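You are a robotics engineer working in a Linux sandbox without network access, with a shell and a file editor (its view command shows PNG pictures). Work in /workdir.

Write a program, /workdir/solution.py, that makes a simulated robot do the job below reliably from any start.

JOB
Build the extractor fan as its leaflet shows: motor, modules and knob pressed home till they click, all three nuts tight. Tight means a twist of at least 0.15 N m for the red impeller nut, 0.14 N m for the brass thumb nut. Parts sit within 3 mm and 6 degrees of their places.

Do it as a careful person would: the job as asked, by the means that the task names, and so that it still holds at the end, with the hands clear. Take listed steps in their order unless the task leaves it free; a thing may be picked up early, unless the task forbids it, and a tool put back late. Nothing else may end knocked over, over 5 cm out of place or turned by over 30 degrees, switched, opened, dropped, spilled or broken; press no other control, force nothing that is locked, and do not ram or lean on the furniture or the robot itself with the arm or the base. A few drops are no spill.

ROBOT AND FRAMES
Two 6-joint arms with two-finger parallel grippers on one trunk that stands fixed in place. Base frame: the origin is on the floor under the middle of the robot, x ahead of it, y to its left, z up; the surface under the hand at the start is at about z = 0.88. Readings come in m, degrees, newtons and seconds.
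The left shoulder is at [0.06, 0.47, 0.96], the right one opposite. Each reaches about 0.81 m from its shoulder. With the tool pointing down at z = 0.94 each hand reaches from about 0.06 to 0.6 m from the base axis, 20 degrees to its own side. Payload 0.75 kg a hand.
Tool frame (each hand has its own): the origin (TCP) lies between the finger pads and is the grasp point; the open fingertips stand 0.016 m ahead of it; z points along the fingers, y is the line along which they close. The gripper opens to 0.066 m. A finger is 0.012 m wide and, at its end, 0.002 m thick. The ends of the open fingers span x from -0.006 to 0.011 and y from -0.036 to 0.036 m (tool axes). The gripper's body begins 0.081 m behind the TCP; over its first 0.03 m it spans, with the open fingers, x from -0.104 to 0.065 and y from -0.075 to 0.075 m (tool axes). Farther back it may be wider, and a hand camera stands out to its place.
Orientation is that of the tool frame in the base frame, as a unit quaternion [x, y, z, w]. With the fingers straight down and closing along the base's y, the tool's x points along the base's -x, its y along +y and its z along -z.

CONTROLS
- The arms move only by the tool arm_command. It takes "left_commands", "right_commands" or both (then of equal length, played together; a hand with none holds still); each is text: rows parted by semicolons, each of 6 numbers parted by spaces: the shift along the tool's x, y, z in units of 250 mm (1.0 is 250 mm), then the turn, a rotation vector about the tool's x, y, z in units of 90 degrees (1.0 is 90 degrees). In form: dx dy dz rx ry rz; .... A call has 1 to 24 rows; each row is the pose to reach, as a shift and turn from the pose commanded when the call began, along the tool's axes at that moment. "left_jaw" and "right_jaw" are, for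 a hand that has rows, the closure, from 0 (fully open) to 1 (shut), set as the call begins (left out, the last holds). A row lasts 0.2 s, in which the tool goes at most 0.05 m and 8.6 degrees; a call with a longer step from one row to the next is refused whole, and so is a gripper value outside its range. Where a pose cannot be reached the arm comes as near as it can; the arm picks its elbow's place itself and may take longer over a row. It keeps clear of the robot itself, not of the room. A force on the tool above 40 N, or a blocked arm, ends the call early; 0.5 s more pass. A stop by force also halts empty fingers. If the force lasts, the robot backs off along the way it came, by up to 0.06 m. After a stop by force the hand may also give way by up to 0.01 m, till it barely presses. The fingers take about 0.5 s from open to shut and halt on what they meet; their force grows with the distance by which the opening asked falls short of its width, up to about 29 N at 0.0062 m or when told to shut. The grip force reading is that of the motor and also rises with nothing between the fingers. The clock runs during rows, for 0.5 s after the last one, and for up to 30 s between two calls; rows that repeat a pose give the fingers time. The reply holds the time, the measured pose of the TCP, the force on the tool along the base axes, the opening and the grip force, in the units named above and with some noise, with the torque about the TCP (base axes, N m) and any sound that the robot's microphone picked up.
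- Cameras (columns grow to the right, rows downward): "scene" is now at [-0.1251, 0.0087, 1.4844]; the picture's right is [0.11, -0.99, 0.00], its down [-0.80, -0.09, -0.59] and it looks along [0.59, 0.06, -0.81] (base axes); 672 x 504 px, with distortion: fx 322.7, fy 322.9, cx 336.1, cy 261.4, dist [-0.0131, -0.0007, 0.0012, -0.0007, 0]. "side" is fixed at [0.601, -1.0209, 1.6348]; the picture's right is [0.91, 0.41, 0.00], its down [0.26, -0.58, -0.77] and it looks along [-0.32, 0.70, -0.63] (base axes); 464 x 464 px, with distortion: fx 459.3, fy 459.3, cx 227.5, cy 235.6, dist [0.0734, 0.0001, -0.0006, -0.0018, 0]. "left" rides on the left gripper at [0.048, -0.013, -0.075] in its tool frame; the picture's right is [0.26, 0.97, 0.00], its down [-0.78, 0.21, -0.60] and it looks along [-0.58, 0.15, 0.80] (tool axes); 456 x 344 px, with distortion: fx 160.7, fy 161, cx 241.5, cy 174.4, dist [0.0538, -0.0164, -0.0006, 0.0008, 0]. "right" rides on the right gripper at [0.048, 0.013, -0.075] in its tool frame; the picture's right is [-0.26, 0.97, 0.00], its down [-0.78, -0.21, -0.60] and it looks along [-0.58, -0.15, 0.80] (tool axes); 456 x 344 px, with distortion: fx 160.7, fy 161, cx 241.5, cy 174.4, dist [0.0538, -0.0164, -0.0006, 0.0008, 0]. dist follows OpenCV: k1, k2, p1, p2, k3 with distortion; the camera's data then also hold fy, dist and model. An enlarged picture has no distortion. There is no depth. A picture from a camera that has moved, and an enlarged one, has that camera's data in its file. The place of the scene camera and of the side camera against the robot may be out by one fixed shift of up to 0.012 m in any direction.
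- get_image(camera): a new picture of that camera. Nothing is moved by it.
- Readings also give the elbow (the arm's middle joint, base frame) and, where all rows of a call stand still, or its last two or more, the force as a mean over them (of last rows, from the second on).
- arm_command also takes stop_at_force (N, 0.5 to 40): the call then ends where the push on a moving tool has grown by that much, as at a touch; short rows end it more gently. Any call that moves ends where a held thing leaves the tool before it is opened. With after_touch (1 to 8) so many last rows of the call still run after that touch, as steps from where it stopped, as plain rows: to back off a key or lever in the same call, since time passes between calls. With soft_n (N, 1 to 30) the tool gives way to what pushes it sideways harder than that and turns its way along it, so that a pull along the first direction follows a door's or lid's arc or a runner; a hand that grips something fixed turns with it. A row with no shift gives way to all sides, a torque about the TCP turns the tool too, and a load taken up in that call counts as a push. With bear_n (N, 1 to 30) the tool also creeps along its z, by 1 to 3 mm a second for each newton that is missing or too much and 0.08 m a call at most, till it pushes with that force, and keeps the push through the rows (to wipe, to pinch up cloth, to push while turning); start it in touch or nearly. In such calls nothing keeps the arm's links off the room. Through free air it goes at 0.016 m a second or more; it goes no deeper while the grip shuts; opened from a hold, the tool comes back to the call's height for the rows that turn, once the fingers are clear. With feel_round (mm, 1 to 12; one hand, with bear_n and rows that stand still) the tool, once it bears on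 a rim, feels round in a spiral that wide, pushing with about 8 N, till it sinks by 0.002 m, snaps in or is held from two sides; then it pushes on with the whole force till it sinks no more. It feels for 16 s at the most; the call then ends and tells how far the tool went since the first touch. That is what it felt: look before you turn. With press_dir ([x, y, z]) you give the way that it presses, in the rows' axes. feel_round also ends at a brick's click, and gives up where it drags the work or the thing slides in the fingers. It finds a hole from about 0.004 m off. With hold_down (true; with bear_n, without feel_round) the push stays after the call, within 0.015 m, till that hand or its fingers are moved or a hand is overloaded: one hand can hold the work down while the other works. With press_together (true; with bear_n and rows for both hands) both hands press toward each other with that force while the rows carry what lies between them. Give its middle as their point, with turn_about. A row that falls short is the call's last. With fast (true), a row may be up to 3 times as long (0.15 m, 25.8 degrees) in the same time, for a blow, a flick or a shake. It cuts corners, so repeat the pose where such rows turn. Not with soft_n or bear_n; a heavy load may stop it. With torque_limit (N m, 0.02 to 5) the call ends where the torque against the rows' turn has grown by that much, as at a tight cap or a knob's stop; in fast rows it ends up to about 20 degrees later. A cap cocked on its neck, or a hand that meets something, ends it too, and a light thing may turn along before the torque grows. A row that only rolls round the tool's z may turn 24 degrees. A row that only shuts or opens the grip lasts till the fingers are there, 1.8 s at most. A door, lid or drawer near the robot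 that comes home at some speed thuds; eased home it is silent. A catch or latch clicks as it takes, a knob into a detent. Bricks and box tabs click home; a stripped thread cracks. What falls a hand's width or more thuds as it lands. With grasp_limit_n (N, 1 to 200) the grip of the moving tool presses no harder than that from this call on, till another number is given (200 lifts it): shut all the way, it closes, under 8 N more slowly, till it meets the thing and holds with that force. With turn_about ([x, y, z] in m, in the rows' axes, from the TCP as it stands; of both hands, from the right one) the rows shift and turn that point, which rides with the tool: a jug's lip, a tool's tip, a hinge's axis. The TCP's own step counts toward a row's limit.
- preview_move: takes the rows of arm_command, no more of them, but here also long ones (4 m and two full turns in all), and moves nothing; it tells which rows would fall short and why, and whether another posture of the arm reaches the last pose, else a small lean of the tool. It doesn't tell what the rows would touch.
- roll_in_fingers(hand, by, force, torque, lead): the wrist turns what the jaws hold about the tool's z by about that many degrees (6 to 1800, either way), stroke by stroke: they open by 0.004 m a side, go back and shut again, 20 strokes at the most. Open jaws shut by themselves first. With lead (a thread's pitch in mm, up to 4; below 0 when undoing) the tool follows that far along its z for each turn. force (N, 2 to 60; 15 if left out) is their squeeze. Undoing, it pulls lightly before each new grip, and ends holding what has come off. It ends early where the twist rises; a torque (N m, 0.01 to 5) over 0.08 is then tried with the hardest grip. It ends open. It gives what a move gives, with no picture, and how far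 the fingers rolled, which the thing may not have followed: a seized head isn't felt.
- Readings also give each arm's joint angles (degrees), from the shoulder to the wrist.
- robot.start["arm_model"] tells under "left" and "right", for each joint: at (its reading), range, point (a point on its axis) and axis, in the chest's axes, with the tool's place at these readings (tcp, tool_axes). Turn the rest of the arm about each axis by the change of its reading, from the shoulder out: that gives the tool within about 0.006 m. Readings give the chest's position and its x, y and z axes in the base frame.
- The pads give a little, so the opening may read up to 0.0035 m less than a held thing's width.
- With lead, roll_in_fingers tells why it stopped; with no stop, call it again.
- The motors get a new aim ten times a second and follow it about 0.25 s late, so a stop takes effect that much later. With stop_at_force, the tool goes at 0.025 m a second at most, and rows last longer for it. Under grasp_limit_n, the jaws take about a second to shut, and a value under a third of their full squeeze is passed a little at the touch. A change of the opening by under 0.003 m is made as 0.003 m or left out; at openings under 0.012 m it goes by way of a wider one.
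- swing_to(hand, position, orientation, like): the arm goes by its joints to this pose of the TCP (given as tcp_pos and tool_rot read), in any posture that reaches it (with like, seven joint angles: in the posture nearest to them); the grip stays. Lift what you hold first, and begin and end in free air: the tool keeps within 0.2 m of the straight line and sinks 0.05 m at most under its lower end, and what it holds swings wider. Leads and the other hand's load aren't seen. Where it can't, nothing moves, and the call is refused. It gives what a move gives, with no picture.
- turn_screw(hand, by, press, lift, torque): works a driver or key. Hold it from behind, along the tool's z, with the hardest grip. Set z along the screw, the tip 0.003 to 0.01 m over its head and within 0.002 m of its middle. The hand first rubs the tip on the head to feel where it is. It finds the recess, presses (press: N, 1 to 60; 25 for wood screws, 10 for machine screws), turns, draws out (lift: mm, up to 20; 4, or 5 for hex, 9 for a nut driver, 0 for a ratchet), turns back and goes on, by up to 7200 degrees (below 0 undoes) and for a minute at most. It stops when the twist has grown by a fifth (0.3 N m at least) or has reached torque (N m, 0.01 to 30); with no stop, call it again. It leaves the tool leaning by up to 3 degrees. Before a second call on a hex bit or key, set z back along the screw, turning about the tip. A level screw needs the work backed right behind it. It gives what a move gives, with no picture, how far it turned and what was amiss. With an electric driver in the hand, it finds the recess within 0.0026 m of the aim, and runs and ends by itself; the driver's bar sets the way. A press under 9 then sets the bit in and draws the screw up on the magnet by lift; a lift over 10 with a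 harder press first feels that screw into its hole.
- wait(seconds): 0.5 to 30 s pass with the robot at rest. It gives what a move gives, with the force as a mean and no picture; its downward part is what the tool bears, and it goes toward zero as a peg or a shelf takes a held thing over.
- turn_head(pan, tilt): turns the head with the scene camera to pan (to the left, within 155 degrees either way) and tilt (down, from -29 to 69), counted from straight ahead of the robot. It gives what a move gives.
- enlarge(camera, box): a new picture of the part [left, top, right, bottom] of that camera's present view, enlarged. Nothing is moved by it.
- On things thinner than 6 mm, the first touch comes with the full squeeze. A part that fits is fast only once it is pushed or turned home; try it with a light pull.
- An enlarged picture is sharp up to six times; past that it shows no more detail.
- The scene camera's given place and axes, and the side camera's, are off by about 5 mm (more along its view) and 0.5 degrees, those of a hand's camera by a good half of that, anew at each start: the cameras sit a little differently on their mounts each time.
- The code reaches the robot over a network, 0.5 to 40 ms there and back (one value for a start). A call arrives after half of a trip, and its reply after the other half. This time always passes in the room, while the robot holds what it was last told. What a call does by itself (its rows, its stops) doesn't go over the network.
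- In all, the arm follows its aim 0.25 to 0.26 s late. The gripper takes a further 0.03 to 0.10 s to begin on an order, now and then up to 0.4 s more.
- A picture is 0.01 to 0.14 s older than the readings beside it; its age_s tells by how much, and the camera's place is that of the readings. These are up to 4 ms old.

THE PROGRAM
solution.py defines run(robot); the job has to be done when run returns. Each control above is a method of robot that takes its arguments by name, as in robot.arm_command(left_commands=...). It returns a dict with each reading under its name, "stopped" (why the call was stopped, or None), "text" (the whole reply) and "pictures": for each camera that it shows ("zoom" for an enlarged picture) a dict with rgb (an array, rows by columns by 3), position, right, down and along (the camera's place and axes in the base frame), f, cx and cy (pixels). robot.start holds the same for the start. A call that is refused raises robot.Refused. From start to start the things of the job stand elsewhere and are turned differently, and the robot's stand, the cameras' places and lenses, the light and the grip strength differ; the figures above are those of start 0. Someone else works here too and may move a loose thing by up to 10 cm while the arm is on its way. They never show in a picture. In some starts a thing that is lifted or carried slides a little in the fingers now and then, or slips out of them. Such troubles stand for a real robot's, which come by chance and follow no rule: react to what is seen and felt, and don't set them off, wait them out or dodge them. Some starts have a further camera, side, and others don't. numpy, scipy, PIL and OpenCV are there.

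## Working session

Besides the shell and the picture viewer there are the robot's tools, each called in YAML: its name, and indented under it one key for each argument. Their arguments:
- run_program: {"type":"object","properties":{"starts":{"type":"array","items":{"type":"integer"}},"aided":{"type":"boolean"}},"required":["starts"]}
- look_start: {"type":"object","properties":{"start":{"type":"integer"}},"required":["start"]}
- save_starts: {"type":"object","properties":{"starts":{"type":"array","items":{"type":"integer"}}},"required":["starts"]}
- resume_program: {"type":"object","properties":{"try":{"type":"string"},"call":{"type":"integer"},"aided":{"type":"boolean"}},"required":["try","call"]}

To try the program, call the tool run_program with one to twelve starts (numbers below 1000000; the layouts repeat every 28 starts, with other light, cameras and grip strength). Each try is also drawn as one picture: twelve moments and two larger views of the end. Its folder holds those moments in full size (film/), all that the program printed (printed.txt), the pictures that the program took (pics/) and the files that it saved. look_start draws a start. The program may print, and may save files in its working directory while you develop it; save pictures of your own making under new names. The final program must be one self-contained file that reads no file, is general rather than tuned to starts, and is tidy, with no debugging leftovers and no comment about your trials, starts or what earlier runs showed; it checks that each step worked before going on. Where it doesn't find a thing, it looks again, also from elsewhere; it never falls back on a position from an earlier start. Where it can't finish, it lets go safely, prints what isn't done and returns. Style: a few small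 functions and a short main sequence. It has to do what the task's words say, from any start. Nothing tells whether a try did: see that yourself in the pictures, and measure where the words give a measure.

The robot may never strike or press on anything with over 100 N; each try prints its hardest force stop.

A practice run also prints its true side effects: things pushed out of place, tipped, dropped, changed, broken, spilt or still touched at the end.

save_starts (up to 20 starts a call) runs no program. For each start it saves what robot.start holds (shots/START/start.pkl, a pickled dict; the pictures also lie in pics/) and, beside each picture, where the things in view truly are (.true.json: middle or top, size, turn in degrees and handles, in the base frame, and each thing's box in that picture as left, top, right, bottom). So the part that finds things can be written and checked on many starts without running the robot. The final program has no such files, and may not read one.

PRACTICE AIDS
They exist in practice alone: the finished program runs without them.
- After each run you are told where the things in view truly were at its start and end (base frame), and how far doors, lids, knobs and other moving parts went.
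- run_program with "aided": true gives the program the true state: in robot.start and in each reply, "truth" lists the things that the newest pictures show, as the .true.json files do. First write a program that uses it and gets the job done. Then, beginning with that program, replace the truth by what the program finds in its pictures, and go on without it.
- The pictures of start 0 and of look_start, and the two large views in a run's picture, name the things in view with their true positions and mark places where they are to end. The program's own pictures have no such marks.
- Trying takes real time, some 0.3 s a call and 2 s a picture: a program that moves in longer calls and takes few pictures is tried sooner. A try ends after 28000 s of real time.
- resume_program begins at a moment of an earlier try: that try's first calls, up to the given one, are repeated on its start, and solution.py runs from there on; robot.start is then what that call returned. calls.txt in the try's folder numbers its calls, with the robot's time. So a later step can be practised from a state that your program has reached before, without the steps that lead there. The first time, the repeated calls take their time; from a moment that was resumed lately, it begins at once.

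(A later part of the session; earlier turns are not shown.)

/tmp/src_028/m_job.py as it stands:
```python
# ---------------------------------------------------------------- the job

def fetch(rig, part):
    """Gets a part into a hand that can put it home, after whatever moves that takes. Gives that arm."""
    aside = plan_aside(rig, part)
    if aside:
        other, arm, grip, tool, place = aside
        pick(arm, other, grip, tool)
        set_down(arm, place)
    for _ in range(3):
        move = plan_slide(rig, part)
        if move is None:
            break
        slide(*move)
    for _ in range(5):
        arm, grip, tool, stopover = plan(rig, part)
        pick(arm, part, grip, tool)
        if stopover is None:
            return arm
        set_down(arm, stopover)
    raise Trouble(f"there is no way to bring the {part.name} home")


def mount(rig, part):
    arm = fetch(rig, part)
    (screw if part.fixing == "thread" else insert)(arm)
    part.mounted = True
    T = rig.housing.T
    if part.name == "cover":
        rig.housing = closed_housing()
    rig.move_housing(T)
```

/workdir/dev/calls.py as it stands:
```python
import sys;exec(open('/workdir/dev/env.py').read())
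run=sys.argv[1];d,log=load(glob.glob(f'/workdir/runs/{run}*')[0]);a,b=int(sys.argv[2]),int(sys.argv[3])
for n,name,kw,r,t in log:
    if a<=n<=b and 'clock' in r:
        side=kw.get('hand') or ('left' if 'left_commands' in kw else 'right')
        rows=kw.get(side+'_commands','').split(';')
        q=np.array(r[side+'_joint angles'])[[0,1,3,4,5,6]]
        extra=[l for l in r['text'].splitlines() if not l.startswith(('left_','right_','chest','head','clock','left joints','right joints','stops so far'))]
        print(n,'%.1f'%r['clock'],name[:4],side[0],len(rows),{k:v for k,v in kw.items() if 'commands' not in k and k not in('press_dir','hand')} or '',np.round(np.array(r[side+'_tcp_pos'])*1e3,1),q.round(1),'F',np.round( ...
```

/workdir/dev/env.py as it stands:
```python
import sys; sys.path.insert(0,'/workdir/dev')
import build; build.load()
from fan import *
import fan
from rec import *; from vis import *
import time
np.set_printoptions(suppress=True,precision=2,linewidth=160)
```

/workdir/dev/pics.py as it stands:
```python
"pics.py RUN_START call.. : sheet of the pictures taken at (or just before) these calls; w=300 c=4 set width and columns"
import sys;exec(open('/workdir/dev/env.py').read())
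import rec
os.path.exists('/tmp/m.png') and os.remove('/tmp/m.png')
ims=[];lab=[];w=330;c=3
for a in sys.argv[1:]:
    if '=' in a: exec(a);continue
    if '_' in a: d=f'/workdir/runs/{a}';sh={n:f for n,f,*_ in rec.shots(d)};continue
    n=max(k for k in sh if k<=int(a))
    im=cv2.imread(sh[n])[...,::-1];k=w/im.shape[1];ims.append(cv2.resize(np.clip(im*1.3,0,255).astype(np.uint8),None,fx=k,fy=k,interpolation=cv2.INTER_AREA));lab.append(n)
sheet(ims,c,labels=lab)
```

```bash
cd /workdir && cat src/k_hands.py src/l_nuts.py
```

```text
# ---------------------------------------------------------------- picking and placing

def look_at(arm, part):
    """Refines the pose of a part in front of the hand's camera, unless another one hides it."""
    rig, others = arm.rig, arm.rig.others(part)
    if arm.blank().shows(apply(part.T, part.coarse), others).mean() < 0.35:
        return
    view = arm.view(part.centre + (part.corners - part.centre) * (1 + 0.008 / part.radius))
    fit = register([view], part.shape, part.T, leeway(3, np.array([3, 3, 1.5])), others=others)
    if fit.score < 0.36 or colour_match(rig, view, part, fit.T, others) < 0.015:
        raise Trouble(f"the {part.name} is not where it was")
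    part.T = fit.T
    if check_ends(view, part, others):
        raise Trouble(f"the {part.name} lies the other way round")


def look_in_hand(arm):
    """Refines the pose of the held part in the fingers. Gives the view."""
    part = arm.held
    others = arm.rig.others(part)
    view = arm.view(part.centre + (part.corners - part.centre) * (1 + 0.006 / part.radius))
    pads = apply(view.tool, Grip.DEPTH * MM * Z)
    snug, loose = (register([view], part.shape, view.tool @ arm.load, leeway(*np.array(spread), view.tool), pads, others)
                   for spread in (([0.3, 0.6, 0.3], [1, 0.7, 0.7]), ([3, 7, 3], [2.5, 1, 3])))
    fit = loose if loose.score > snug.score + 0.04 else snug
    if fit.score < 0.35:
        raise Trouble(f"the {part.name} is not in the fingers as it was")
    arm.grip = arm.grip.at(inv(fit.T) @ view.tool)
    return view


def look_at_housing(arm, *closer):
    """The pose of the housing as the hand's camera sees it."""
    housing = arm.rig.sight_housing([arm.view(arm.rig.housing.corners), *closer], arm)
    if housing is None:
        raise Trouble("the housing is not where it was")
    return housing


def take_hold(arm, part, grip, tool):
    """Goes to a part, looks at it from near by and grips it."""
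    rig, planned = arm.rig, tool @ inv(grip.T)
    park(rig, arm)
    terrain = Terrain(rig) if part is rig.housing else Terrain(rig, part)
    roomy = terrain.admits(np.array([tool, tool @ BACK]), grip.opening, CLOSE).all()
    travel(arm, tool @ BACK, gap=grip.opening if roomy else grip.ajar)
    for back in (14 * MM, 0):
        if part is not rig.housing:
            look_at(arm, part)
        tool = part.aligned(look_at_housing(arm) if part is rig.housing else part.T, planned) @ grip.T
        if not arm.settle(tool @ shift(-back * Z), -6 * MM * tool[:3, 2], 6 if back else 1.6):
            rig.mishaps.append(tool)
            arm.line(arm.T @ BACK)
            raise Trouble(f"the hand can't get to the {part.name} that way")
    arm.stay(5, 0, grasp_limit_n=200)
    if abs(arm.gap - grip.width) > 4.5 * MM or arm.gap < grip.width / 4:
        rig.mishaps.append(tool)
        raise Trouble(f"the fingers missed the {part.name}")


def pick(arm, part, grip, tool):
    take_hold(arm, part, grip, tool)
    before = part.T if part.name == "impeller" else part.aligned(part.T, tool @ inv(grip.T))
    arm.held, arm.grip, arm.taken_from = part, grip.at(inv(before) @ arm.T), before
    arm.line(shift(15 * MM * Z) @ arm.T)
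    arm.line(arm.chain.reaching(shift(20 * MM * Z) @ arm.T), 0.6)
    look_in_hand(arm)


def tool_for(arm, T, rise=0.015):
    """The best pose of the tool that puts the held part at T."""
    part, now = arm.held, arm.T @ arm.load
    if norm((now - T)[:2, 3]) < 8 * MM and angle(now[:3, 2], T[:3, 2]) < 20:
        return part.aligned(T, now) @ arm.grip.T
    terrain = Terrain(arm.rig)
    for allowance in (0, 2 * MM, 5 * MM):
        cost, tools = grip_costs(arm, part, arm.grip, shift(allowance * Z) @ T[None], terrain, rise - allowance)
        if np.isfinite(cost[0]):
            return part.aligned(T, tools[0] @ arm.load) @ arm.grip.T
    raise Trouble(f"there is no room to put the {part.name} down")


def release(arm, grip):
    """Opens the fingers and draws them back."""
    arm.line(arm.T)
    if arm.held:
        arm.held.T, arm.held = arm.T @ arm.load, None
    arm.stay(3, grip.ajar)
    arm.line(arm.T @ BACK)


def set_down(arm, T):
    part, tool = arm.held, tool_for(arm, T)
    travel(arm, shift(15 * MM * Z) @ tool)
    with suppress(Trouble):
        look_in_hand(arm)
    tool = part.aligned(T, tool @ arm.load) @ arm.grip.T
    arm.line(shift(4 * MM * Z) @ tool)
    arm.line(shift(-2 * MM * Z) @ tool, 0.1)
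    release(arm, arm.grip)
    look_at(arm, part)


def drag(arm, part, turn, way):
    """Draws a part over the counter, with the shut fingertips hooked over its far edge."""
    park(arm.rig, arm)
    travel(arm, tip_on(part.behind(way), turn) @ BACK, gap=0)
    look_at(arm, part)
    tool = tip_on(part.behind(way), turn)
    arm.line(shift(10 * MM * Z) @ tool, 0.15, learn=0.5)
    arm.line(shift(-3 * MM * Z) @ tool, 0.1)
    for _ in range(3):
        if (arm.T - tool)[2, 3] > -2 * MM:
            arm.bear(4)
    arm.follow([arm.chain.joints(shift(way * share - 6 * MM * Z) @ tool) for share in np.linspace(0.05, 1, 12)], 0.1)
    arm.line(shift(way + 10 * MM * Z) @ tool)
    part.T = shift(way) @ part.T


def slide(arm, grip, goal):
    """Slides the housing over the board."""
    rig = arm.rig
    start = rig.housing.T
    take_hold(arm, rig.housing, grip, start @ grip.T)
    start = rig.housing.T
    hold = inv(start) @ arm.T
    arm.follow([arm.chain.joints(between(start, goal, share) @ hold) for share in np.linspace(0, 1, 30)], 0.25)
    reached = arm.T @ inv(hold)
    rig.move_housing(pose(rot(Z * heading(reached[:3, 0])), [*reached[:2, 3], BOARD]))
    rig.doubt_housing(4, 5)
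    release(arm, grip)
    look_at_housing(arm)


# ---------------------------------------------------------------- fitting parts

def place_seen(arm):
    """The place of the held part in the housing, as the arm reckons."""
    rig, part = arm.rig, arm.held
    close = look_in_hand(arm)
    if part.name != "cover":
        return look_at_housing(arm, close) @ part.home
    held = arm.T @ arm.load
    view = rig.view(np.vstack([rig.housing.corners, apply(held, part.shape.corners)]))
    view.screens = [(finger_shape(arm.gap), arm.T)]
    housing = rig.sight_housing([view], least=0.35)
    fit = register([view], part.shape, held, leeway(np.array([0.3, 0.3, 1]), np.array([2, 2, 0.5])))
    if housing is None or fit.score < 0.35:
        raise Trouble("the head's camera does not show the cover over the housing")
    return held @ inv(fit.T) @ housing @ part.home


def hover(arm):
    """Brings the held part to just above its place. Gives the tool's pose with the part home."""
    rig, part = arm.rig, arm.held
    tool = tool_for(arm, rig.housing.T @ part.home, part.depth + 8 * MM)
    if norm((arm.T @ arm.load - tool @ arm.load)[:2, 3]) > 10 * MM:
        travel(arm, arm.chain.reaching(shift((part.depth + 22 * MM) * Z) @ tool))
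    for above, within in ((12 * MM, 3), (5 * MM, 1.3)):
        tool = part.aligned(place_seen(arm), tool @ arm.load) @ arm.grip.T
        if arm.chain.margin(tool) < -5:
            raise Trouble(f"the {part.name} does not reach its place in this grip")
        arm.settle(shift((part.depth + above) * Z) @ tool, 6 * MM * Z, within, arm.load[:3, 3], 0.3)
    return tool


def height_above(arm, tool):
    """How far the held part is above where it would be with the tool in that pose."""
    return (arm.T @ arm.load - tool @ arm.load)[2, 3]


def dip_in(arm, tool, attempt):
    """Tilts the held part so that an edge catches at the mouth of its place, and glides it up to that catch."""
    part = arm.held
    tilt = -10 if part.name in ("impeller", "knob") else 10
    mouth = shift(part.depth * Z) @ tool @ arm.load
    ways = np.array([mouth[:3, :3] @ toward(corner) for corner in (55, 125, 235, 305)])
    tools = np.array([shift(-1.5 * MM * way) @ turn_about(mouth[:3, 3], tilt * np.cross(Z, way)) @ mouth @ arm.grip.T
                      for way in ways])
    outward = ways @ unit(mouth[:3, 3] - arm.chain.shoulder)
    cost = posture_costs(arm, tools, 5 * MM) + room_costs(Terrain(arm.rig), tools, arm.grip) + 3 * outward
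    if not np.isfinite(cost).any():
        return tool
    k = np.argsort(cost)[attempt % np.isfinite(cost).sum()]
    arm.settle(shift(5 * MM * Z) @ tools[k], 5 * MM * Z, 0.9, arm.load[:3, 3], 0.2)
    arm.line(shift(-1.5 * MM * Z) @ tools[k], 0.06)
    arm.glide((arm.T @ arm.load)[:3, 3], 5 * MM * ways[k])
    arm.line(shift((1.5 * ways[k] - 5 * Z) * MM) @ arm.T, 0.05)
    return shift([*(arm.T @ arm.load - mouth)[:2, 3], 0]) @ shift(ways[k] * MM) @ tool


def press(arm, clicks, forces=(11, 16, 20, 23, 26, 30)):
    """Leans down harder and harder till so many clicks have been heard."""
    for force in forces:
        if arm.rig.clicks < clicks:
            arm.bear(force)


def enter(arm, clicks):
    """Gets the held part into the mouth of its place. Gives the tool's pose with the part home."""
    rig, part = arm.rig, arm.held
    for attempt in range(12):
        tool = hover(arm)
        if attempt % 2 and part.radius < 0.06:
            tool = dip_in(arm, tool, attempt // 2)
        arm.line(shift((part.depth - 3.5 * MM) * Z) @ tool, 0.07)
        rig.doubt_housing(1.5, 3)
        if part.fixing:
            press(arm, clicks, (11, 16, 20))
            if rig.clicks >= clicks or height_above(arm, place_seen(arm) @ arm.grip.T) < part.depth - 3 * MM:
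                return tool
        elif height_above(arm, tool) < part.depth - 0.7 * MM:
            arm.line(shift((part.depth - 7 * MM) * Z) @ tool, 0.07)
            if height_above(arm, tool) < part.depth - 3 * MM:
                return tool
        arm.line(shift(12 * MM * Z) @ arm.T)
    raise Trouble(f"the {part.name} does not go in")


def approach(rig, part, grips):
    """Brings a hand up to a part that sits in the housing, ready for the best of some grips. Gives its arm."""
    terrain = Terrain(rig, part)
    ways = [(*grip_costs(arm, part, grip, part.T[None], terrain), arm, grip) for arm in rig.arms for grip in grips]
    cost, tools, arm, grip = min(ways, key=lambda way: way[0][0])
    if not np.isfinite(cost[0]):
        raise Trouble(f"the {part.name} is out of reach")
    park(rig, arm)
    travel(arm, tools[0] @ BACK, gap=grip.ajar)
    return arm


def press_on_top(arm, part, clicks):
    """Pushes a part down with the fingertips, which stand above it."""
    top = part.top + max(part.T[2, 3] - (arm.rig.housing.T @ part.home)[2, 3], 0)
    tool = tip_on(apply(look_at_housing(arm) @ part.home, top * Z), arm.T[:3, :3])
    arm.line(shift(14 * MM * Z) @ tool)
    arm.stay(4, part.straddle)
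    arm.settle(shift(5 * MM * Z) @ tool, 5 * MM * Z, 1.5)
    arm.line(shift(-2 * MM * Z) @ tool, 0.1)
    press(arm, clicks)
    arm.line(shift(16 * MM * Z) @ tool)


def insert(arm):
    """Lowers the held part into its place, and presses it till it clicks if it is one that does."""
    rig, part = arm.rig, arm.held
    clicks = rig.clicks_due + (part.fixing == "click")
    tool = enter(arm, clicks)
    if part.fixing:
        press(arm, clicks)
    else:
        arm.line(shift(-MM * Z) @ tool, 0.08)
        arm.bear(5)
    release(arm, arm.grip)
    for _ in range(2):
        if part.fixing and rig.clicks < clicks:
            press_on_top(arm, part, clicks)


# ---------------------------------------------------------------- nuts

STROKE = 150  # the wrist rolls this far either way
LIGHT_GRIP, TURNING_GRIP, FULL_GRIP = 9, 20, 200
THREAD = 7 * MM


def roll(arm, degrees, step=22, about=np.eye(4), **options):
    """Turns the tool about the z of a frame that rides with it; tells whether it got there."""
    count = int(abs(degrees) / step) + 1
    aims = [arm.aim @ about @ pose(rot(Z * degrees * (k + 1) / count)) @ inv(about) for k in range(count)]
    return all(arm.command(aims[k:k + 24], **options) for k in range(0, count, 24))


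def centre_over(arm, point):
    """Puts the tool upright on a point, without rolling it."""
    for _ in range(6):
        goal = pose(rot(swing(arm.T[:3, 2], -Z)) @ arm.T[:3, :3], point)
        if arm.miss(goal, Grip.DEPTH * MM * Z, 0.4) < 0.9:
            break
        arm.line(goal, learn=0.4)


def look_at_nut(arm, nut):
    """Finds how high on its thread the nut is."""
    rig = arm.rig
    rig.doubt_housing(4, 2)
    home = look_at_housing(arm) @ nut.home
    nut.T = shift((nut.T - home)[2, 3] * Z) @ home
    view = arm.view(nut.centre + (nut.corners - nut.centre) * 1.6)
    fit = register([view], nut.shape, nut.T, leeway(0.3, np.array([0.5, 0.5, 2])), others=rig.others(nut))
    if fit.score < 0.35:
        raise Trouble(f"the {nut.name} is not on its thread")
    nut.T = fit.T
    return (nut.T - home)[2, 3]


def regrip(arm, nut, force):
    """Lets go of the nut, rolls the wrist back and grips again. Gives the nut's height on its thread."""
    grip = nut.grips[0]
    arm.stay(3, grip.ajar + 3 * MM)
    centre_over(arm, apply(nut.T, grip.point) + Grip.DEPTH * MM * Z)
    roll(arm, -STROKE - arm.q[5])
    height = look_at_nut(arm, nut)
    centre_over(arm, apply(nut.T, grip.point) + Grip.DEPTH * MM * Z)
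    arm.stay(6, 0, grasp_limit_n=force)
    return height


def start_thread(arm):
    """Sets the held nut on the tip of its thread and gives it a first, gentle turn about its own axis."""
    nut, tool = arm.held, hover(arm)
    arm.line(shift((THREAD - 2 * MM) * Z) @ tool, 0.05)
    arm.stay(2, 0, grasp_limit_n=LIGHT_GRIP)
    for _ in range(2):
        arm.bear(2)
    roll(arm, max(arm.q[5] - STROKE, -120), 8, arm.load, torque_limit=0.1)
    nut.T, nut.mounted, arm.held = shift(THREAD * Z) @ tool @ arm.load, True, None


def press_by_nut(arm):
    """Lifts the loose motor a little by the nut in the fingers, and presses it home anew."""
    tool = arm.T
    arm.stay(2, 0, grasp_limit_n=FULL_GRIP)
    arm.line(shift(4 * MM * Z) @ tool, 0.1)
    arm.line(tool, 0.1)
    press(arm, arm.rig.clicks_due)
    arm.line(arm.T)


def tighten(arm, nut):
    """Twists the nut on in small steps; tells whether it got tight."""
    regrip(arm, nut, FULL_GRIP)
    arm.bear(8)
    twists, tight = [], False
    while arm.q[5] < STROKE and arm.gap > nut.grips[0].width - 3 * MM and not tight:
        roll(arm, 8, 2.1)
        twists.append(arm.reading("moment")[2])
        tight = twists[-1] > 0.42 or sum(twist > 0.22 for twist in twists[-8:]) >= 3
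    arm.line(arm.T)
    return tight


def screw(arm, nut):
    """Runs a nut down its thread, stroke by stroke, and tightens it."""
    rig, stops, on_motor = arm.rig, 0, nut.name == "red nut"
    for _ in range(18):
        near = regrip(arm, nut, TURNING_GRIP) < 2 * MM
        if on_motor and rig.clicks < rig.clicks_due:
            press_by_nut(arm)
            continue
        arm.bear(2 if on_motor else 4)
        stops = 0 if roll(arm, 2 * STROKE, 8 if near or stops else 22, torque_limit=0.09) else stops + 1
        arm.line(arm.T)
        if stops > (not near) and tighten(arm, nut):
            arm.stay(3, nut.grips[0].opening)
            if look_at_nut(arm, nut) < 3 * MM:
                return release(arm, nut.grips[0])
    raise Trouble(f"the {nut.name} does not get tight")


def reseat(rig):
    """If something was heard to pop out, presses on what is mounted till it has clicked in again."""
    for part in rig.mounted[::-1]:
        with suppress(Trouble):
            if rig.clicks < rig.clicks_due and part.name == "red nut":
                screw(approach(rig, part, part.grips[:1]), part)
            elif rig.clicks < rig.clicks_due and part.fixing == "click":
                grips = [grip for a in (0, 90) for grip in leaning((0, 0, part.top / MM + 8), a, part.straddle / MM)]
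                press_on_top(approach(rig, part, grips), part, rig.clicks_due)
    if rig.clicks < rig.clicks_due:
        raise Trouble("something has popped out and does not click in again")
```

```bash
cd /workdir && cat src/m_job.py
```

```text
# ---------------------------------------------------------------- the job

MISHAPS = (Trouble, ValueError)  # a fit or a choice with nothing to go by ends in a ValueError


def get_ready(rig):
    """Finds the board and the housing, calibrates both arms and finds the parts."""
    for arm in rig.arms:
        if rig.board is None:
            arm.follow([folded(arm)])
    park(rig)
    find_board(rig)
    find_housing(rig)
    for arm in rig.arms:
        if not arm.calibrated:
            calibrate(arm)
    park(rig)
    find_board(rig)
    survey(rig)
    seek(rig, rig.parts)


def shift_part(arm, part, grip, tool, place):
    pick(arm, part, grip, tool)
    set_down(arm, place)


def secure(rig):
    """Takes what might roll off the board away from its edge."""
    survey(rig)
    for part in rig.parts:
        if part.T is not None and may_roll_off(rig, part, part.T):
            inspect(rig, part)
            move = plan_move(rig, part, part.centre, 0.04)
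            if move:
                shift_part(*move)


def make_way(rig, part):
    """Moves a neighbour aside, drags the part and slides the housing, as far as the part or its place is hard to reach."""
    aside = None if part.mounted else plan_aside(rig, part)
    if aside:
        shift_part(*aside)
    for _ in range(3):
        move = None if part.mounted else plan_drag(rig, part)
        if move is None:
            break
        drag(*move)
        survey(rig)
        track_down(rig, part)
    for _ in range(5):
        move = plan_slide(rig, part)
        if move is None:
            break
        arm, grip, goal, in_way = move
        aside = next(filter(None, (plan_move(rig, other, goal[:3, 3], 0.125 + other.radius) for other in in_way)), None)
        if aside:
            shift_part(*aside)
        else:
            slide(arm, grip, goal)


def fetch(rig, part):
    """Gets a part into a hand that can put it home, if need be by way of stopovers. Gives that arm."""
    for _ in range(5):
        move = plan(rig, part)
        if move is None:
            break
        arm, grip, tool, stopover = move
        pick(arm, part, grip, tool)
        if stopover is None:
            return arm
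        set_down(arm, stopover)
    raise Trouble(f"there is no way to bring the {part.name} home")


def mount(rig, part):
    """Finds a part and brings it home, from wherever it is."""
    track_down(rig, part)
    if part.mounted and not part.fixing:
        return
    make_way(rig, part)
    arm = approach(rig, part, part.grips[:1]) if part.mounted else fetch(rig, part)
    if part.fixing == "thread":
        if arm.held:
            start_thread(arm)
        return screw(arm, part)
    insert(arm)
    if not part.fixing:
        inspect(rig, part)
    if not (part.mounted or rig.clicks > rig.clicks_due):
        raise Trouble(f"the {part.name} does not go home")


def build_on(rig, part):
    """Adds a part to the fan, once all that came before it sits fast."""
    if not (part.fixing == "click" and rig.clicks > rig.clicks_due):
        survey(rig)
        if part.name != "red nut":
            reseat(rig)
        mount(rig, part)
    part.T, part.mounted, part.done = rig.housing.T @ part.home, True, True
    if part is rig.cover:
        rig.close_housing()


def let_go(arm):
    """Frees the hand: what it holds is left where it has clicked in, or else set down on the board."""
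    rig, part = arm.rig, arm.held
    if part and arm.gap < arm.grip.width / 4:
        part.T, arm.held = None, None
    elif part and rig.clicks > rig.clicks_due:
        release(arm, arm.grip)
        part.mounted = True
    elif part:
        part.T, terrain = arm.T @ arm.load, Terrain(rig)
        places = stopovers(rig, part, terrain)
        cost = grip_costs(arm, part, arm.grip, places, terrain)[0] + 5 * norm(places[:, :2, 3] - part.T[:2, 3], axis=1)
        set_down(arm, places[cost.argmin()] if np.isfinite(cost).any() else arm.taken_from)
    else:
        arm.stay(3, arm.gap + 7 * MM)


def persist(rig, step, *arguments, tries=10):
    """Does a step; after each mishap it frees the hands and starts that step anew."""
    for left in reversed(range(tries)):
        try:
            return step(rig, *arguments)
        except MISHAPS as trouble:
            print(f"{trouble}; trying again" if left else trouble)
            for arm in rig.arms:
                for k in range(4):
                    with suppress(*MISHAPS):
                        if arm.held or k == 0:
                            let_go(arm)
            if not left or any(arm.held for arm in rig.arms):
                raise


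def run(robot):
    rig = Rig(robot)
    try:
        persist(rig, get_ready, tries=3)
        with suppress(*MISHAPS):
            persist(rig, secure, tries=3)
        for part in rig.parts:
            persist(rig, build_on, part)
        persist(rig, reseat, tries=2)
        print("The fan is built.")
    except MISHAPS:
        print("Not done:", ", ".join(part.name for part in rig.parts if not part.done) or "a part has come loose")
    with suppress(*MISHAPS):
        persist(rig, park, tries=3)
```

```bash
cd /workdir && ls runs/054_start101 | grep -v ck_ | head; ls runs/054_start101/pics 2>/dev/null | wc -l; grep -n "" runs/054_start101/log.txt | awk -F'#' '{print}' | sed -n '/#669/,/#72[0-9]/p' | cut -c1-260 | head -50
```

```text
calls.txt
film
film.png
log.pkl
log.txt
pics
printed.txt
solution.py
880
376:#669 862 insert clicks 4
377:#669 862 build_on DONE timer module real 1469 cpu 116
378:   housing None 0.73 n=937 [-0.1 -0.4  0.2] mm [-0.   0.  -0.1] deg
379:#676 869 look_from_above left at [519 399 914] q [-8.  1. 83. -1. 81. 31.]
380:   rec cover 0.63
381:#677 869 inspect cover [538 396 922] up [0.06 0.06 1.  ] v0.0 m0 [0.64 0.63]
382:#677 869 plan cover: left lean 0 h 60 q [ -4.  29.  67.  -4.  86. 114.] stop [400.6  86.1 889. ]
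383:#677 869 plan cover: left lean 0 h 60 q [ -4.  29.  67.  -4.  86. 114.] stop [400.6  86.1 889. ]
384:#679 895 look_at l cover 0.79 c0.48 n=576 at [538.3 396.4 923.3] up [0.07 0.07 1.  ]
385:   settle [ 1.5 -0.7 -2.3] in 1
386:#681 897 look_at l cover 0.77 c0.61 n=523 at [538.4 396.7 923.4] up [0.07 0.07 1.  ]
387:   settle [ 0.7 -0.1 -1. ] in 1
388:#683 900 take_hold gap 36.5
389:#686 902 look_in_hand 0.72 n=422 gap 36.5 [-0.3 -0.2  1. ] mm [ 0.2  0.3 -0.2] deg
390:#688 907 look_in_hand 0.73 n=422 gap 36.5 [-0.3 -0.   1.1] mm [ 0.2  0.3 -0.2] deg
391:#694 913 look_at l cover 0.78 c0.56 n=547 at [402.   86.6 922. ] up [ 0.   -0.01  1.  ]
392:#694 913 plan cover: right lean -34 h 60 q [61. 37. 61. -0. 48.  1.] stop False
393:#697 930 look_at r cover 0.74 c0.35 n=638 at [402.8  87.  921.8] up [-0.  0.  1.]
394:   settle [-1.3  1.3 -2.9] in 1
395:#699 932 look_at r cover 0.70 c0.31 n=524 at [402.7  86.9 922.1] up [-0.  0.  1.]
396:   settle [-0.3  1.3  0.5] in 1
397:#701 935 take_hold gap 37.0
398:#704 938 look_in_hand 0.69 n=429 gap 37.0 [-0.4 -1.  -0.7] mm [ 0.2 -0.1 -0.2] deg
399:#705   > ['heard: thud, thud', 'stopped in row 5 (right hand): the held thing left the tool; the commanded pose is now the measured one']
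400:#705 940 TROUBLE travel the right arm was stopped on its way 0.69
401:PRINT the right arm was stopped on its way; trying again
402:   housing None 0.73 n=943 [-0.  -0.1  0.2] mm [-0.  0. -0.] deg
403:   rec cover 0.14
404:   rec cover 0.12
405:   rec cover 0.15
406:   rec cover 0.18
407:   rec cover 0.14
408:   rec cover 0.16
409:#720 945 locate False cover none
```

```bash
cd /workdir && python dev/calls.py 054_start101 694 708 | cut -c1-420
```

```text
695 926.0 arm_ l 13  [ 157.9  388.1 1168.7] [ 43.  -44.2 104.4  -2.  110.1   2.2] F [ 0. -4. -8.] M [-0.17 -0.29  0.09] g45.5 
696 929.9 arm_ r 16 {'right_jaw': 0.18181818181818188} [363.9  50.6 977.8] [60.4 30.7 66.4 -2.4 52.7  6.5] F [-10. -17.  -3.] M [-0.41  0.11 -0.02] g53.7 
698 931.8 arm_ r 6  [372.3  66.7 960.8] [60.4 35.5 61.5 -2.3 52.8  6.5] F [-13. -20.  -4.] M [ 0.2  -0.24 -0.01] g53.7 
700 933.3 arm_ r 4  [377.2  73.2 952.8] [60.3 37.7 59.1 -2.2 53.   6.4] F [-12. -21.  -3.] M [-0.04 -0.1  -0.02] g53.7 
701 935.0 arm_ r 5 {'grasp_limit_n': 200, 'right_jaw': 1.0} [378.6  74.  953.1] [60.1 37.7 59.1 -2.  52.5  6.3] F [ 1. -1.  3.] M [-0.33  0.36  0.02] g37.0 
702 936.5 arm_ r 5  [378.   73.  959.8] [60.1 37.8 57.4 -1.9 55.   6.3] F [ -0.  -1. -10.] M [ 0.32 -0.14  0.02] g37.0 
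703 937.6 arm_ r 2  [376.4  71.8 971.6] [60.2 37.7 55.  -1.6 58.1  6.1] F [ -0.  -0. -10.] M [ 0.26 -0.21 -0.01] g37.0 
705 939.5 arm_ r 12  [ 378.4   60.1 1062.4] [59.4 36.7 39.7 -1.1 73.6  5.2] F [-14. -25. -12.] M [ 0.32 -0.17  0.04] g0.0 ['heard: thud, thud', 'stopped in row 5 (right hand): the held thing left the tool; the commanded pose is now the measured one']
706 940.8 arm_ l 3 {'left_jaw': 0.20454545454545459} [ 158.   388.4 1168.8] [ 43.  -44.2 104.4  -2.2 110.1   2.3] F [ 3.  2. -2.] M [-0.19 -0.09 -0.07] g52.5 
707 944.6 arm_ r 16  [ 148.9 -401.7 1172. ] [ 38.3 -44.  103.2  -0.5 115.1   4.2] F [3. 6. 7.] M [ 0.13 -0.35 -0.11] g0.0 
```

```bash
cd /workdir && python dev/calls.py 054_start90 576 592 | cut -c1-420; cat dev/shim.py | head -150
```

```text
577 748.0 arm_ l 14  [ 160.7  389.2 1173.6] [ 40.3 -44.1 103.5  -1.1 110.   -4. ] F [ 1. -4. -8.] M [-0.21 -0.32  0.06] g44.5 
578 751.4 arm_ r 14 {'right_jaw': 0.18181818181818188} [323.7  20.6 991.1] [61.1 35.2 51.5  1.6 83.  -4.3] F [-12. -21.  -7.] M [ 0.25 -0.22 -0.07] g53.8 
580 753.3 arm_ r 6  [326.1  24.8 973.2] [61.2 36.3 53.1  1.6 80.2 -4.9] F [2. 4. 6.] M [-0.27  0.23 -0.02] g53.8 
582 754.8 arm_ r 4  [327.4  26.2 960.1] [60.9 36.7 54.9  2.1 77.8 -5.1] F [2. 4. 6.] M [-0.38  0.09 -0.03] g53.8 
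583 756.5 arm_ r 5 {'grasp_limit_n': 200, 'right_jaw': 1.0} [327.6  26.2 960. ] [60.9 36.7 54.9  2.2 77.8 -5.2] F [-10. -18.  -0.] M [ 0.1  -0.37 -0.03] g36.5 
584 757.6 arm_ r 3  [327.2  25.3 974.1] [60.9 36.8 52.   2.2 81.  -5.3] F [-11. -21. -10.] M [ 0.27 -0.12  0.  ] g36.5 
585 758.7 arm_ r 2  [326.7  24.5 991.3] [60.9 37.3 47.7  2.2 85.2 -5.3] F [-13. -24.  -9.] M [ 0.24 -0.18 -0.05] g36.5 
587 762.2 arm_ r 15  [ 396.6  -89.4 1074.1] [50.1 26.6 50.  -4.1 95.2 28.7] F [-2. -3. -2.] M [ 0.21 -0.15  0.  ] g0.0 ['stopped in row 11 (right hand): the held thing left the tool; the commanded pose is now the measured one']
588 763.6 arm_ l 3 {'left_jaw': 0.21969696969696972} [ 160.1  389.9 1173.8] [ 39.9 -44.3 103.5  -0.9 110.1  -4.3] F [-2. -2. -3.] M [-0.04 -0.17  0.03] g51.5 
589 766.5 arm_ r 12  [ 151.6 -395.2 1176. ] [ 37.9 -43.6 102.3   0.9 114.    2.9] F [4. 6. 8.] M [ 0.18 -0.32 -0.07] g0.0 
"""Development helpers: truth -> poses, logging, checkpoints."""
from fan import *
import fan, pickle, glob, os, sys, time
from rec import Rec
NAMES={'grey duct ring':'duct ring','fan motor':'motor','black impeller':'impeller','red impeller nut':'red nut','green humidity module':'humidity module','yellow capacitor':'capacitor','blue timer module':'timer module','fan cover':'cover','brass thumb nut':'brass nut','blue timer knob':'knob','fan housing':'housing'}
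_log=None
def log(*a):
    global _log
    if _log is None: _log=open('log.txt','a')
    print(*a,file=_log,flush=True)
def from_truth(rig,tr=None):
    tr=tr or rig.robot.start['truth']
    free=[rig.housing,*rig.parts]
    for t in tr:
        if t['name']=='fan parts board': rig.board=shift([*t['centre'][:2],BOARD])
        p=next((p for p in free if p.name==NAMES.get(t['name'])),None)
        if p:
            free.remove(p);R=rot(Z*t['yaw'])@rot(X*t['tilt']*(t['tilt']>60));p.T=pose(R,t['centre']-R@p.middle)
    rig.housing.T[2,3]=BOARD
def save(rig,tag=''):
    r=rig.robot;rig.robot=None
    pickle.dump(rig,open(f'ck_{r.n+getattr(rig,"base",0):04d}{tag}.pkl','wb'));rig.robot=r
def restore(robot,path):
    rig=pickle.load(open(path,'rb'));rig.robot=robot;rig.reply=robot.start;rig.base=int(os.path.basename(path)[3:7]);rig.__dict__.setdefault('clicks',0);rig.__dict__.setdefault('mishaps',[]);rig.__dict__.setdefault('leaflet',rig.board@shift(-0.405*Y))
    h,ps=(closed_housing if rig.parts[7].mounted else open_housing)(),fan_parts()
    for old,new in zip([rig.housing,*rig.parts],[h,*ps]):
        old.__dict__.update({k:v for k,v in new.__dict__.items() if k not in('T','mounted','votes','done')});old.__dict__.setdefault('votes',0)
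    return rig
def mm(v): return np.round(np.asarray(v)*1e3,1)
def off(A,B):
    "B relative to A: mm, deg"
    D=inv(A)@B;return '%s mm %s deg'%(mm(D[:3,3]),rotvec(D).round(1))
_vinit=View.__init__
def _init(s,picture,*a,**k): _vinit(s,picture,*a,**k);s.src=picture
def _get(s): return {k:v for k,v in s.__dict__.items() if k not in('rgb','dx','dy','_fields')}
def _set(s,d): _vinit(s,d['src']);s.__dict__.update(d)
View.__init__,View.__getstate__,View.__setstate__=_init,_get,_set
class Replay:
    class Refused(Exception): pass
    def __init__(s,run):
        import rec
        s.d,s.log=rec.load(run);s.n=0;s.pics={n:f for n,f,*_ in rec.shots(run)}
        s.start=dict(s.log[0][3]);s.start['pictures']={c:rec.picture(f'{s.d}/pics/000_{c}.png') for c in s.start['pictures']} if os.path.exists(s.d+'/pics/000_scene.png') else {}
    def __getattr__(s,name):
        import rec
        def call(**kw):
            s.n+=1;n,nm,k,r,t=s.log[s.n];assert nm==name,(s.n,nm,name)
            r=dict(r)
            if r.get('pictures'): r['pictures']={c:rec.picture(s.pics[n]) for c in r['pictures']}
            return r
        return call
FITS=[]
def keep_fits(store=None):
    "records every register() call"
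    plain=fan.register
    def register(views,shape,T,spread,pivot=None,others=(),**k):
        args=pickle.dumps((views,shape,T,spread,pivot,list(others),k));F=plain(views,shape,T,spread,pivot,others,**k)
        FITS.append((args,F.T,F.score))
        if store: pickle.dump((args,F.T,F.score),open(store%len(FITS),'wb'))
        return F
    fan.register=register
def trace(pictures=False):
    "logs the main steps"
    class Last: fit=None;colour=0;merits=[]
    def keep(name,put):
        f=getattr(fan,name)
        def g(*a,**k):
            r=f(*a,**k);put(r);return r
        setattr(fan,name,g)
    keep('register',lambda r:setattr(Last,'fit',r));keep('colour_match',lambda r:setattr(Last,'colour',r));keep('merit',Last.merits.append)
    keep('look_from_above',lambda r:Last.merits.clear())
    tw=[];rl=fan.roll
    def roll(arm,deg,*a,**k):
        r=rl(arm,deg,*a,**k)
        tw.append(arm.reading('moment')[2]) if deg==8 else tw.clear()
        return r
    fan.roll=roll
    def wrap_(name,after):
        f=getattr(fan,name)
        def g(*a,**k):
            rig=getattr(a[0],'rig',a[0]);pre='%s'
            try: r=f(*a,**k)
            except Trouble as e:
                if not getattr(e,'logged',0): log('#%d %.0f'%(num(rig),rig.reply['clock']),'TROUBLE',name,e,'%.2f'%Last.fit.score if Last.fit else '')
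                e.logged=1;raise
            t=after(r,*a,**k)
            if t is not None: log('#%d %.0f'%(num(rig),rig.reply['clock']),name,t)
            return r
        setattr(fan,name,g);globals()[name]=g
    wrap_('look_at',lambda r,arm,part:'%s %s %.2f c%.2f n=%d at %s up %s'%(arm.side[0],part.name,Last.fit.score,Last.colour,Last.fit.count,mm(part.centre),part.T[:3,2].round(2)))
    def lih(r,arm):
        N=inv(arm.grip.nominal);return '%.2f n=%d gap %.1f %s'%(Last.fit.score,Last.fit.count,arm.gap*1e3,off(N,arm.held.aligned(arm.load,N)))
    wrap_('look_in_hand',lih)
    at=Grip.at
    def at2(s,T):
        g=at(s,T);g.nominal=getattr(s,'nominal',s.T);return g
    Grip.at=at2
    wrap_('height_above',lambda r,arm,tool:'%s'%mm((arm.T@arm.load-tool@arm.load)[:3,3]))
    wrap_('dip_in',lambda r,arm,tool,k:'%s'%mm((r-tool)[:2,3]))
    wrap_('plan',lambda r,rig,part,*a:r and '%s: %s lean %d h %.0f q %s stop %s'%(part.name,r[0].side,r[1].lean,r[1].point[2]*1e3,r[0].chain.joints(r[2]).round(),r[3] is not None and mm(r[3][:3,3])))
    wrap_('plan_slide',lambda r,rig,part:r and '%s: %s lean %d %s'%(part.name,r[0].side,r[1].lean,off(rig.housing.T,r[2])))
    wrap_('plan_aside',lambda r,rig,part:r and '%s: %s'%(part.name,r[1].name))
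    wrap_('plan_move',lambda r,rig,part,*a:r and '%s: %s lean %d to %s up %s'%(part.name,r[0].side,r[2].lean,mm(r[4][:3,3]),r[4][:3,2].round(1)))
    wrap_('slide',lambda r,arm,grip,goal:off(goal,arm.rig.housing.T))
    wrap_('take_hold',lambda r,arm,part,*a:'gap %.1f'%(arm.gap*1e3))
    wrap_('place_seen',lambda r,arm:'%.2f %s'%(Last.fit.score,off(r,arm.held.aligned(arm.T@arm.load,r))))
    wrap_('enter',lambda r,arm,*a:'')
    wrap_('insert',lambda r,arm:'clicks %d'%arm.rig.clicks)
    wrap_('press',lambda r,arm,f,*a:'%d %s at %s F %s clicks %d'%(f,a,mm(arm.T[:3,3]),arm.reading('wrist_force').round(),arm.rig.clicks))
    wrap_('regrip',lambda r,arm,nut,f:'h %.1f sc %.2f gap %.1f clicks %d %s'%(r*1e3,Last.fit.score,arm.gap*1e3,arm.rig.clicks,truth_of(arm.rig,nut.name+',housing')))
    wrap_('tighten',lambda r,arm,nut:'%s %s'%(r,np.array(tw)))
    def pt(rig,part):
        if part.T is None: return part.name+' none'
        ts=[t for t in rig.truth if NAMES.get(t['name'])==part.name];t=min(ts,key=lambda t:norm(t['centre']-part.centre)) if ts else None
        return '%s %s up %s v%.1f'%(part.name,mm(part.centre).astype(int),part.T[:3,2].round(2),part.votes)+(' err %s t%d'%(mm(part.centre-t['centre']).round().astype(int),t['tilt']) if t else '')
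    wrap_('locate',lambda r,rig,look,views,part:'%s %s'%(r,pt(rig,part)))
    wrap_('recognise',lambda r,rig,view,part,p:log('   rec %s %.2f'%(part.name,r[0])))
    wrap_('inspect',lambda r,rig,part:'%s m%d %s'%(pt(rig,part),part.mounted,np.round([Last.merits[0],max(Last.merits[1:],default=0)],2)))
    wrap_('has_moved',lambda r,rig,part:part.name if r else None)
    wrap_('look_from_above',lambda r,rig,t,p,*a:'%s at %s q %s'%(r.side,mm(p.mean(0)).astype(int),r.q.round()))
    wrap_('let_go',lambda r,arm:None)
    def ck(r,rig,*a): save(rig);return 'DONE '+(a[0].name if a else '')+' real %.0f cpu %.0f'%(time.time()-rig.robot._t0,time.process_time())
    wrap_('get_ready',ck);wrap_('build_on',ck)
    for n in 'reseat mount survey set_down travel look_at_housing screw start_thread press_on_top'.split(): wrap_(n,lambda r,*a,**k:None)
    old=Rig.sight_housing
    def sh(s,views,arm=None,**k):
        H=s.housing.T;T=old(s,views,arm,**k)
        log('   housing',arm and arm.side,T is not None and '%.2f n=%d %s'%(Last.fit.score,Last.fit.count,off(H,T)));return T
    Rig.sight_housing=sh
    st=Arm.settle
    def settle(s,T,*a,**k):
        n=s.rig.robot.n;m=mm((s.T-T)[:3,3]);r=st(s,T,*a,**k);log('   settle',mm((s.T-T)[:3,3]),'in',s.rig.robot.n-n);return r
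    Arm.settle=settle
    call=Rig.call
    def rc(s,name,**k):
        r=call(s,name,**k);s.truth=r.get('truth') or getattr(s,'truth',[]);t=[l[:110] for l in r['text'].splitlines() if l.startswith(('heard','stopped')) or 'out of reach' in l]
        if t: log('#%d'%num(s),'  >',t)
        return r
    Rig.call=rc
def num(rig): return rig.robot.n+getattr(rig,'base',0)
def orient(rig,part):
    "lying or tilted parts: pose from a scene zoom near the true place"
    c=part.centre;v=rig.view(c+np.array([[1,1,1],[-1,-1,-1],[1,-1,0],[-1,1,0]])*part.radius*1.3)
    hyp=[rot(Z*a)@rot(X*t) for a in range(0,360,20) for t in((90,) if part.lying else(0,35))]
    F=max((register([v],part.shape,pose(R,c-R@part.middle),leeway(8,np.array([4,4,1.5])),others=rig.others(part),keep=1) for R in hyp),key=lambda f:f.score)
    part.T=F.T;check_ends(v,part,rig.others(part));log('orient',part.name,'%.2f'%F.score,part.T[:3,2].round(2),'votes %.2f'%part.votes)
def begin(robot):
    robot=Rec(robot);rig=Rig(robot);from_truth(rig);trace()
    for a in rig.arms: park(a)
    tr=robot.get_image(camera='scene')['truth']
```

View /workdir/runs/054_start101/film.png

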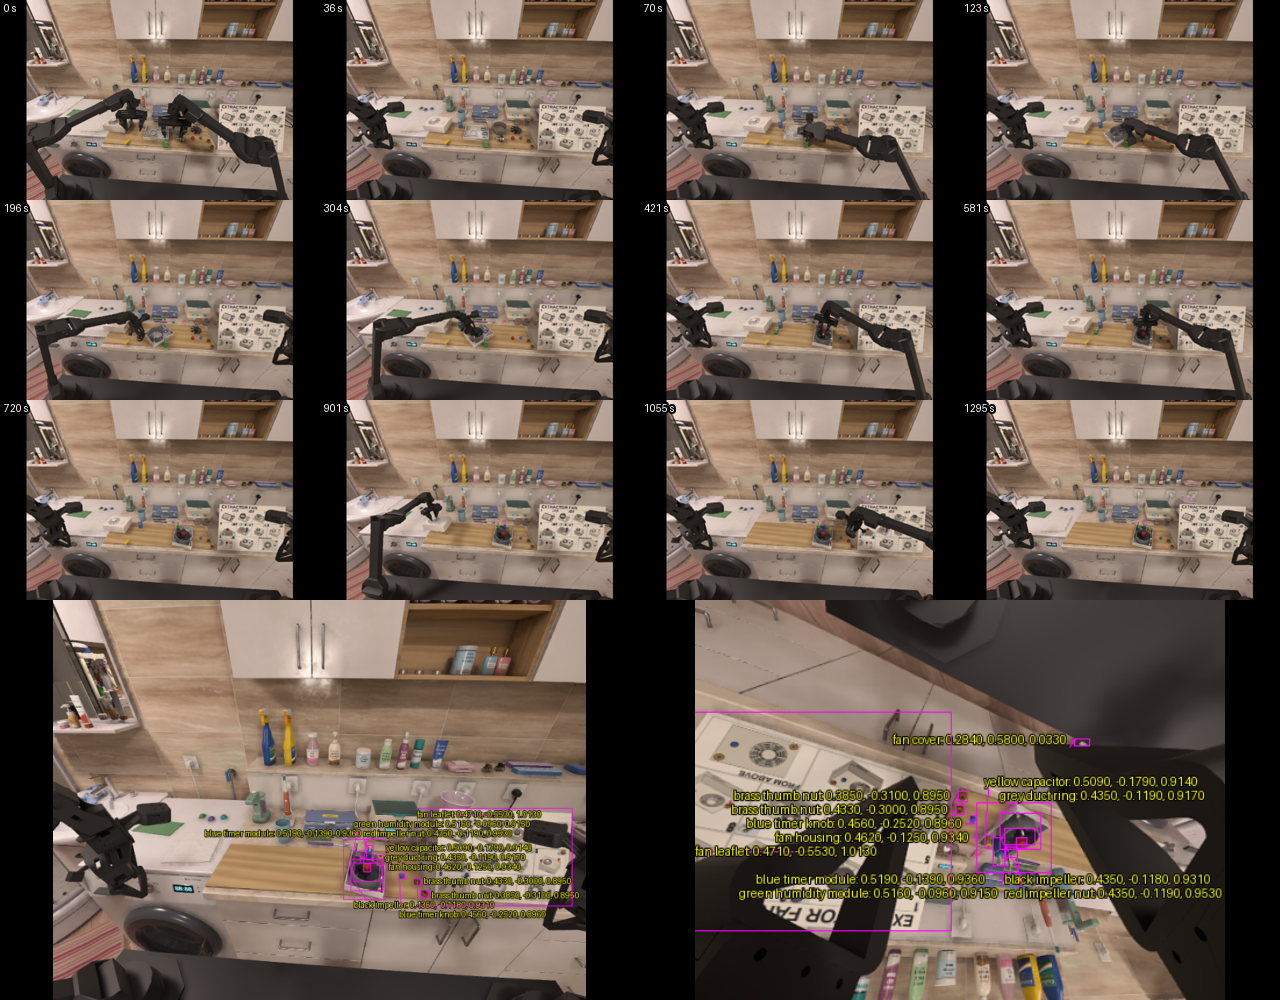

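```bash
cd /workdir && grep -l "held thing left" runs/*/log.txt | while read f; do echo "== $f"; grep -n -B12 "held thing left" $f | grep -E "plan |plan_move|held thing" | cut -c1-150; done | head -120
```

```text
== runs/032_start5/log.txt
119-#551 799 plan brass nut: right lean 0 h 8 q [29. 24. 88.  0. 68.  8.] stop False
125:#560   > ['stopped in row 2 (right hand): the held thing left the tool; the commanded pose is now the measured one']
== runs/038_start5/log.txt
286-#476 608 plan cover: left lean 0 h 60 q [-26.  -9. 120.  -0.  69. -17.] stop False
292:#484   > ['stopped in row 2 (left hand): the held thing left the tool; the commanded pose is now the measured one']
== runs/039_start3/log.txt
446:#818   > ['stopped in row 16 (right hand): the held thing left the tool; the commanded pose is now the measured one']
== runs/044_start2/log.txt
352-#602 757 plan brass nut: right lean 12 h 8 q [ 35.   1. 121. -11.  65. -50.] stop [342.8 -92.9 888.5]
359:#613   > ['stopped in row 6 (right hand): the held thing left the tool; the commanded pose is now the measured one']
== runs/044_start37/log.txt
87-#126 136 plan motor: right lean -12 h 15 q [ 37.  11. 105.   6.  53. -26.] stop False
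94:#136   > ['stopped in row 4 (right hand): the held thing left the tool; the commanded pose is now the measured one']
== runs/048_start23/log.txt
81-#135 111 plan motor: right lean 54 h 15 q [ 33.  25.  90.   1. 104. 157.] stop [ 306.3 -286.9  888.6]
82-#135 111 plan motor: right lean 54 h 15 q [ 33.  25.  90.   1. 104. 157.] stop [ 306.3 -286.9  888.6]
89:#145   > ['stopped in row 5 (right hand): the held thing left the tool; the commanded pose is now the measured one']
118-#200 198 plan motor: right lean 0 h 15 q [ 32.   4. 113.   0.  63.   3.] stop False
124:#207   > ['stopped in row 4 (right hand): the held thing left the tool; the commanded pose is now the measured one']
== runs/048_start26/log.txt
456:#919   > ['stopped in row 4 (right hand): the held thing left the tool; the commanded pose is now the measured one']
474:#996   > ['stopped in row 4 (right hand): the held thing left the tool; the commanded pose is now the measured one']
== runs/054_start101/log.txt
392-#694 913 plan cover: right lean -34 h 60 q [61. 37. 61. -0. 48.  1.] stop False
399:#705   > ['heard: thud, thud', 'stopped in row 5 (right hand): the held thing left the tool; the commanded pose is now the measured one']
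== runs/054_start85/log.txt
347-#595 748 plan brass nut: right lean 0 h 8 q [ -2.   3. 116.   0.  60.  -1.] stop False
354:#605   > ['stopped in row 6 (right hand): the held thing left the tool; the commanded pose is now the measured one']
363-#616 770 plan brass nut: right lean 0 h 8 q [ -4.   6. 113.   0.  61.  -4.] stop False
364-#616 770 plan brass nut: right lean 0 h 8 q [ -4.   6. 113.   0.  61.  -4.] stop False
371:#626   > ['stopped in row 4 (right hand): the held thing left the tool; the commanded pose is now the measured one']
== runs/054_start90/log.txt
91-#147 151 plan motor: right lean 0 h 15 q [ 42.  12. 103.   1.  64.  -3.] stop False
92-#147 151 plan motor: right lean 0 h 15 q [ 42.  12. 103.   1.  64.  -3.] stop False
98:#155   > ['stopped in row 2 (right hand): the held thing left the tool; the commanded pose is now the measured one']
331-#576 744 plan cover: right lean -12 h 60 q [62. 37. 55.  2. 76. -9.] stop False
338:#587   > ['stopped in row 11 (right hand): the held thing left the tool; the commanded pose is now the measured one']
```

```bash
cd /workdir && sed -n '/#587/,/#654/p' runs/054_start90/log.txt | grep -v "rec cover 0.[01]" | cut -c1-200 | head -40; python dev/pics.py w=420 c=3 054_start90 586 590 591 594 595 652
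```

```text
#587   > ['stopped in row 11 (right hand): the held thing left the tool; the commanded pose is now the measured one']
#587 762 TROUBLE travel the right arm was stopped on its way 0.72
PRINT the right arm was stopped on its way; trying again
   housing None 0.52 n=892 [ 0.3  0.1 -0.3] mm [ 0. -0.  0.] deg
   rec cover 0.24
   rec cover 0.20
   rec cover 0.23
   rec cover 0.23
#602 766 locate False cover none
#603 785 look_from_above right at [ 516 -177  901] q [21. 29. 58. 19. 87. 78.]
#606 785 locate False cover none
#607 790 look_from_above right at [456 -68 901] q [ 35.  35.  48.  19.  91. 110.]
   rec cover 0.23
   rec cover 0.25
#611 790 locate False cover none
#613 802 look_from_above left at [551 292 901] q [-20.  16.  78.  -0.  72.  30.]
   rec cover 0.21
#616 802 locate False cover none
#617 808 look_from_above left at [353 272 901] q [-34.  -1.  97.   0.  84.  30.]
   rec cover 0.23
#623 808 locate False cover none
#625 822 look_from_above right at [ 414 -392  901] q [ 30.  -6. 107. -20.  76.  22.]
   rec cover 0.27
   rec cover 0.22
#629 822 locate False cover none
#631 834 look_from_above left at [502  91 901] q [-53.  16.  87.  29.  55.  35.]
   rec cover 0.26
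#637 834 locate False cover none
#638 846 look_from_above left at [349  65 901] q [-70.   0. 107.  32.  51.  29.]
   rec cover 0.24
#644 846 locate False cover none
#646 863 look_from_above right at [ 388 -153  901] q [44.  3. 94. -0. 68. 60.]
#651 863 locate False cover none
#652 873 look_from_above right at [ 436 -160  940] q [ 40. -12. 100.  -0.  62.  60.]
#653 873 TROUBLE inspect the cover is not to be seen 0.17
PRINT the cover is not to be seen; trying again
   housing None 0.52 n=890 [ 0.1  0.  -0.3] mm [ 0. -0. -0.] deg
   rec cover 0.22
   rec cover 0.21
   rec cover 0.24
```

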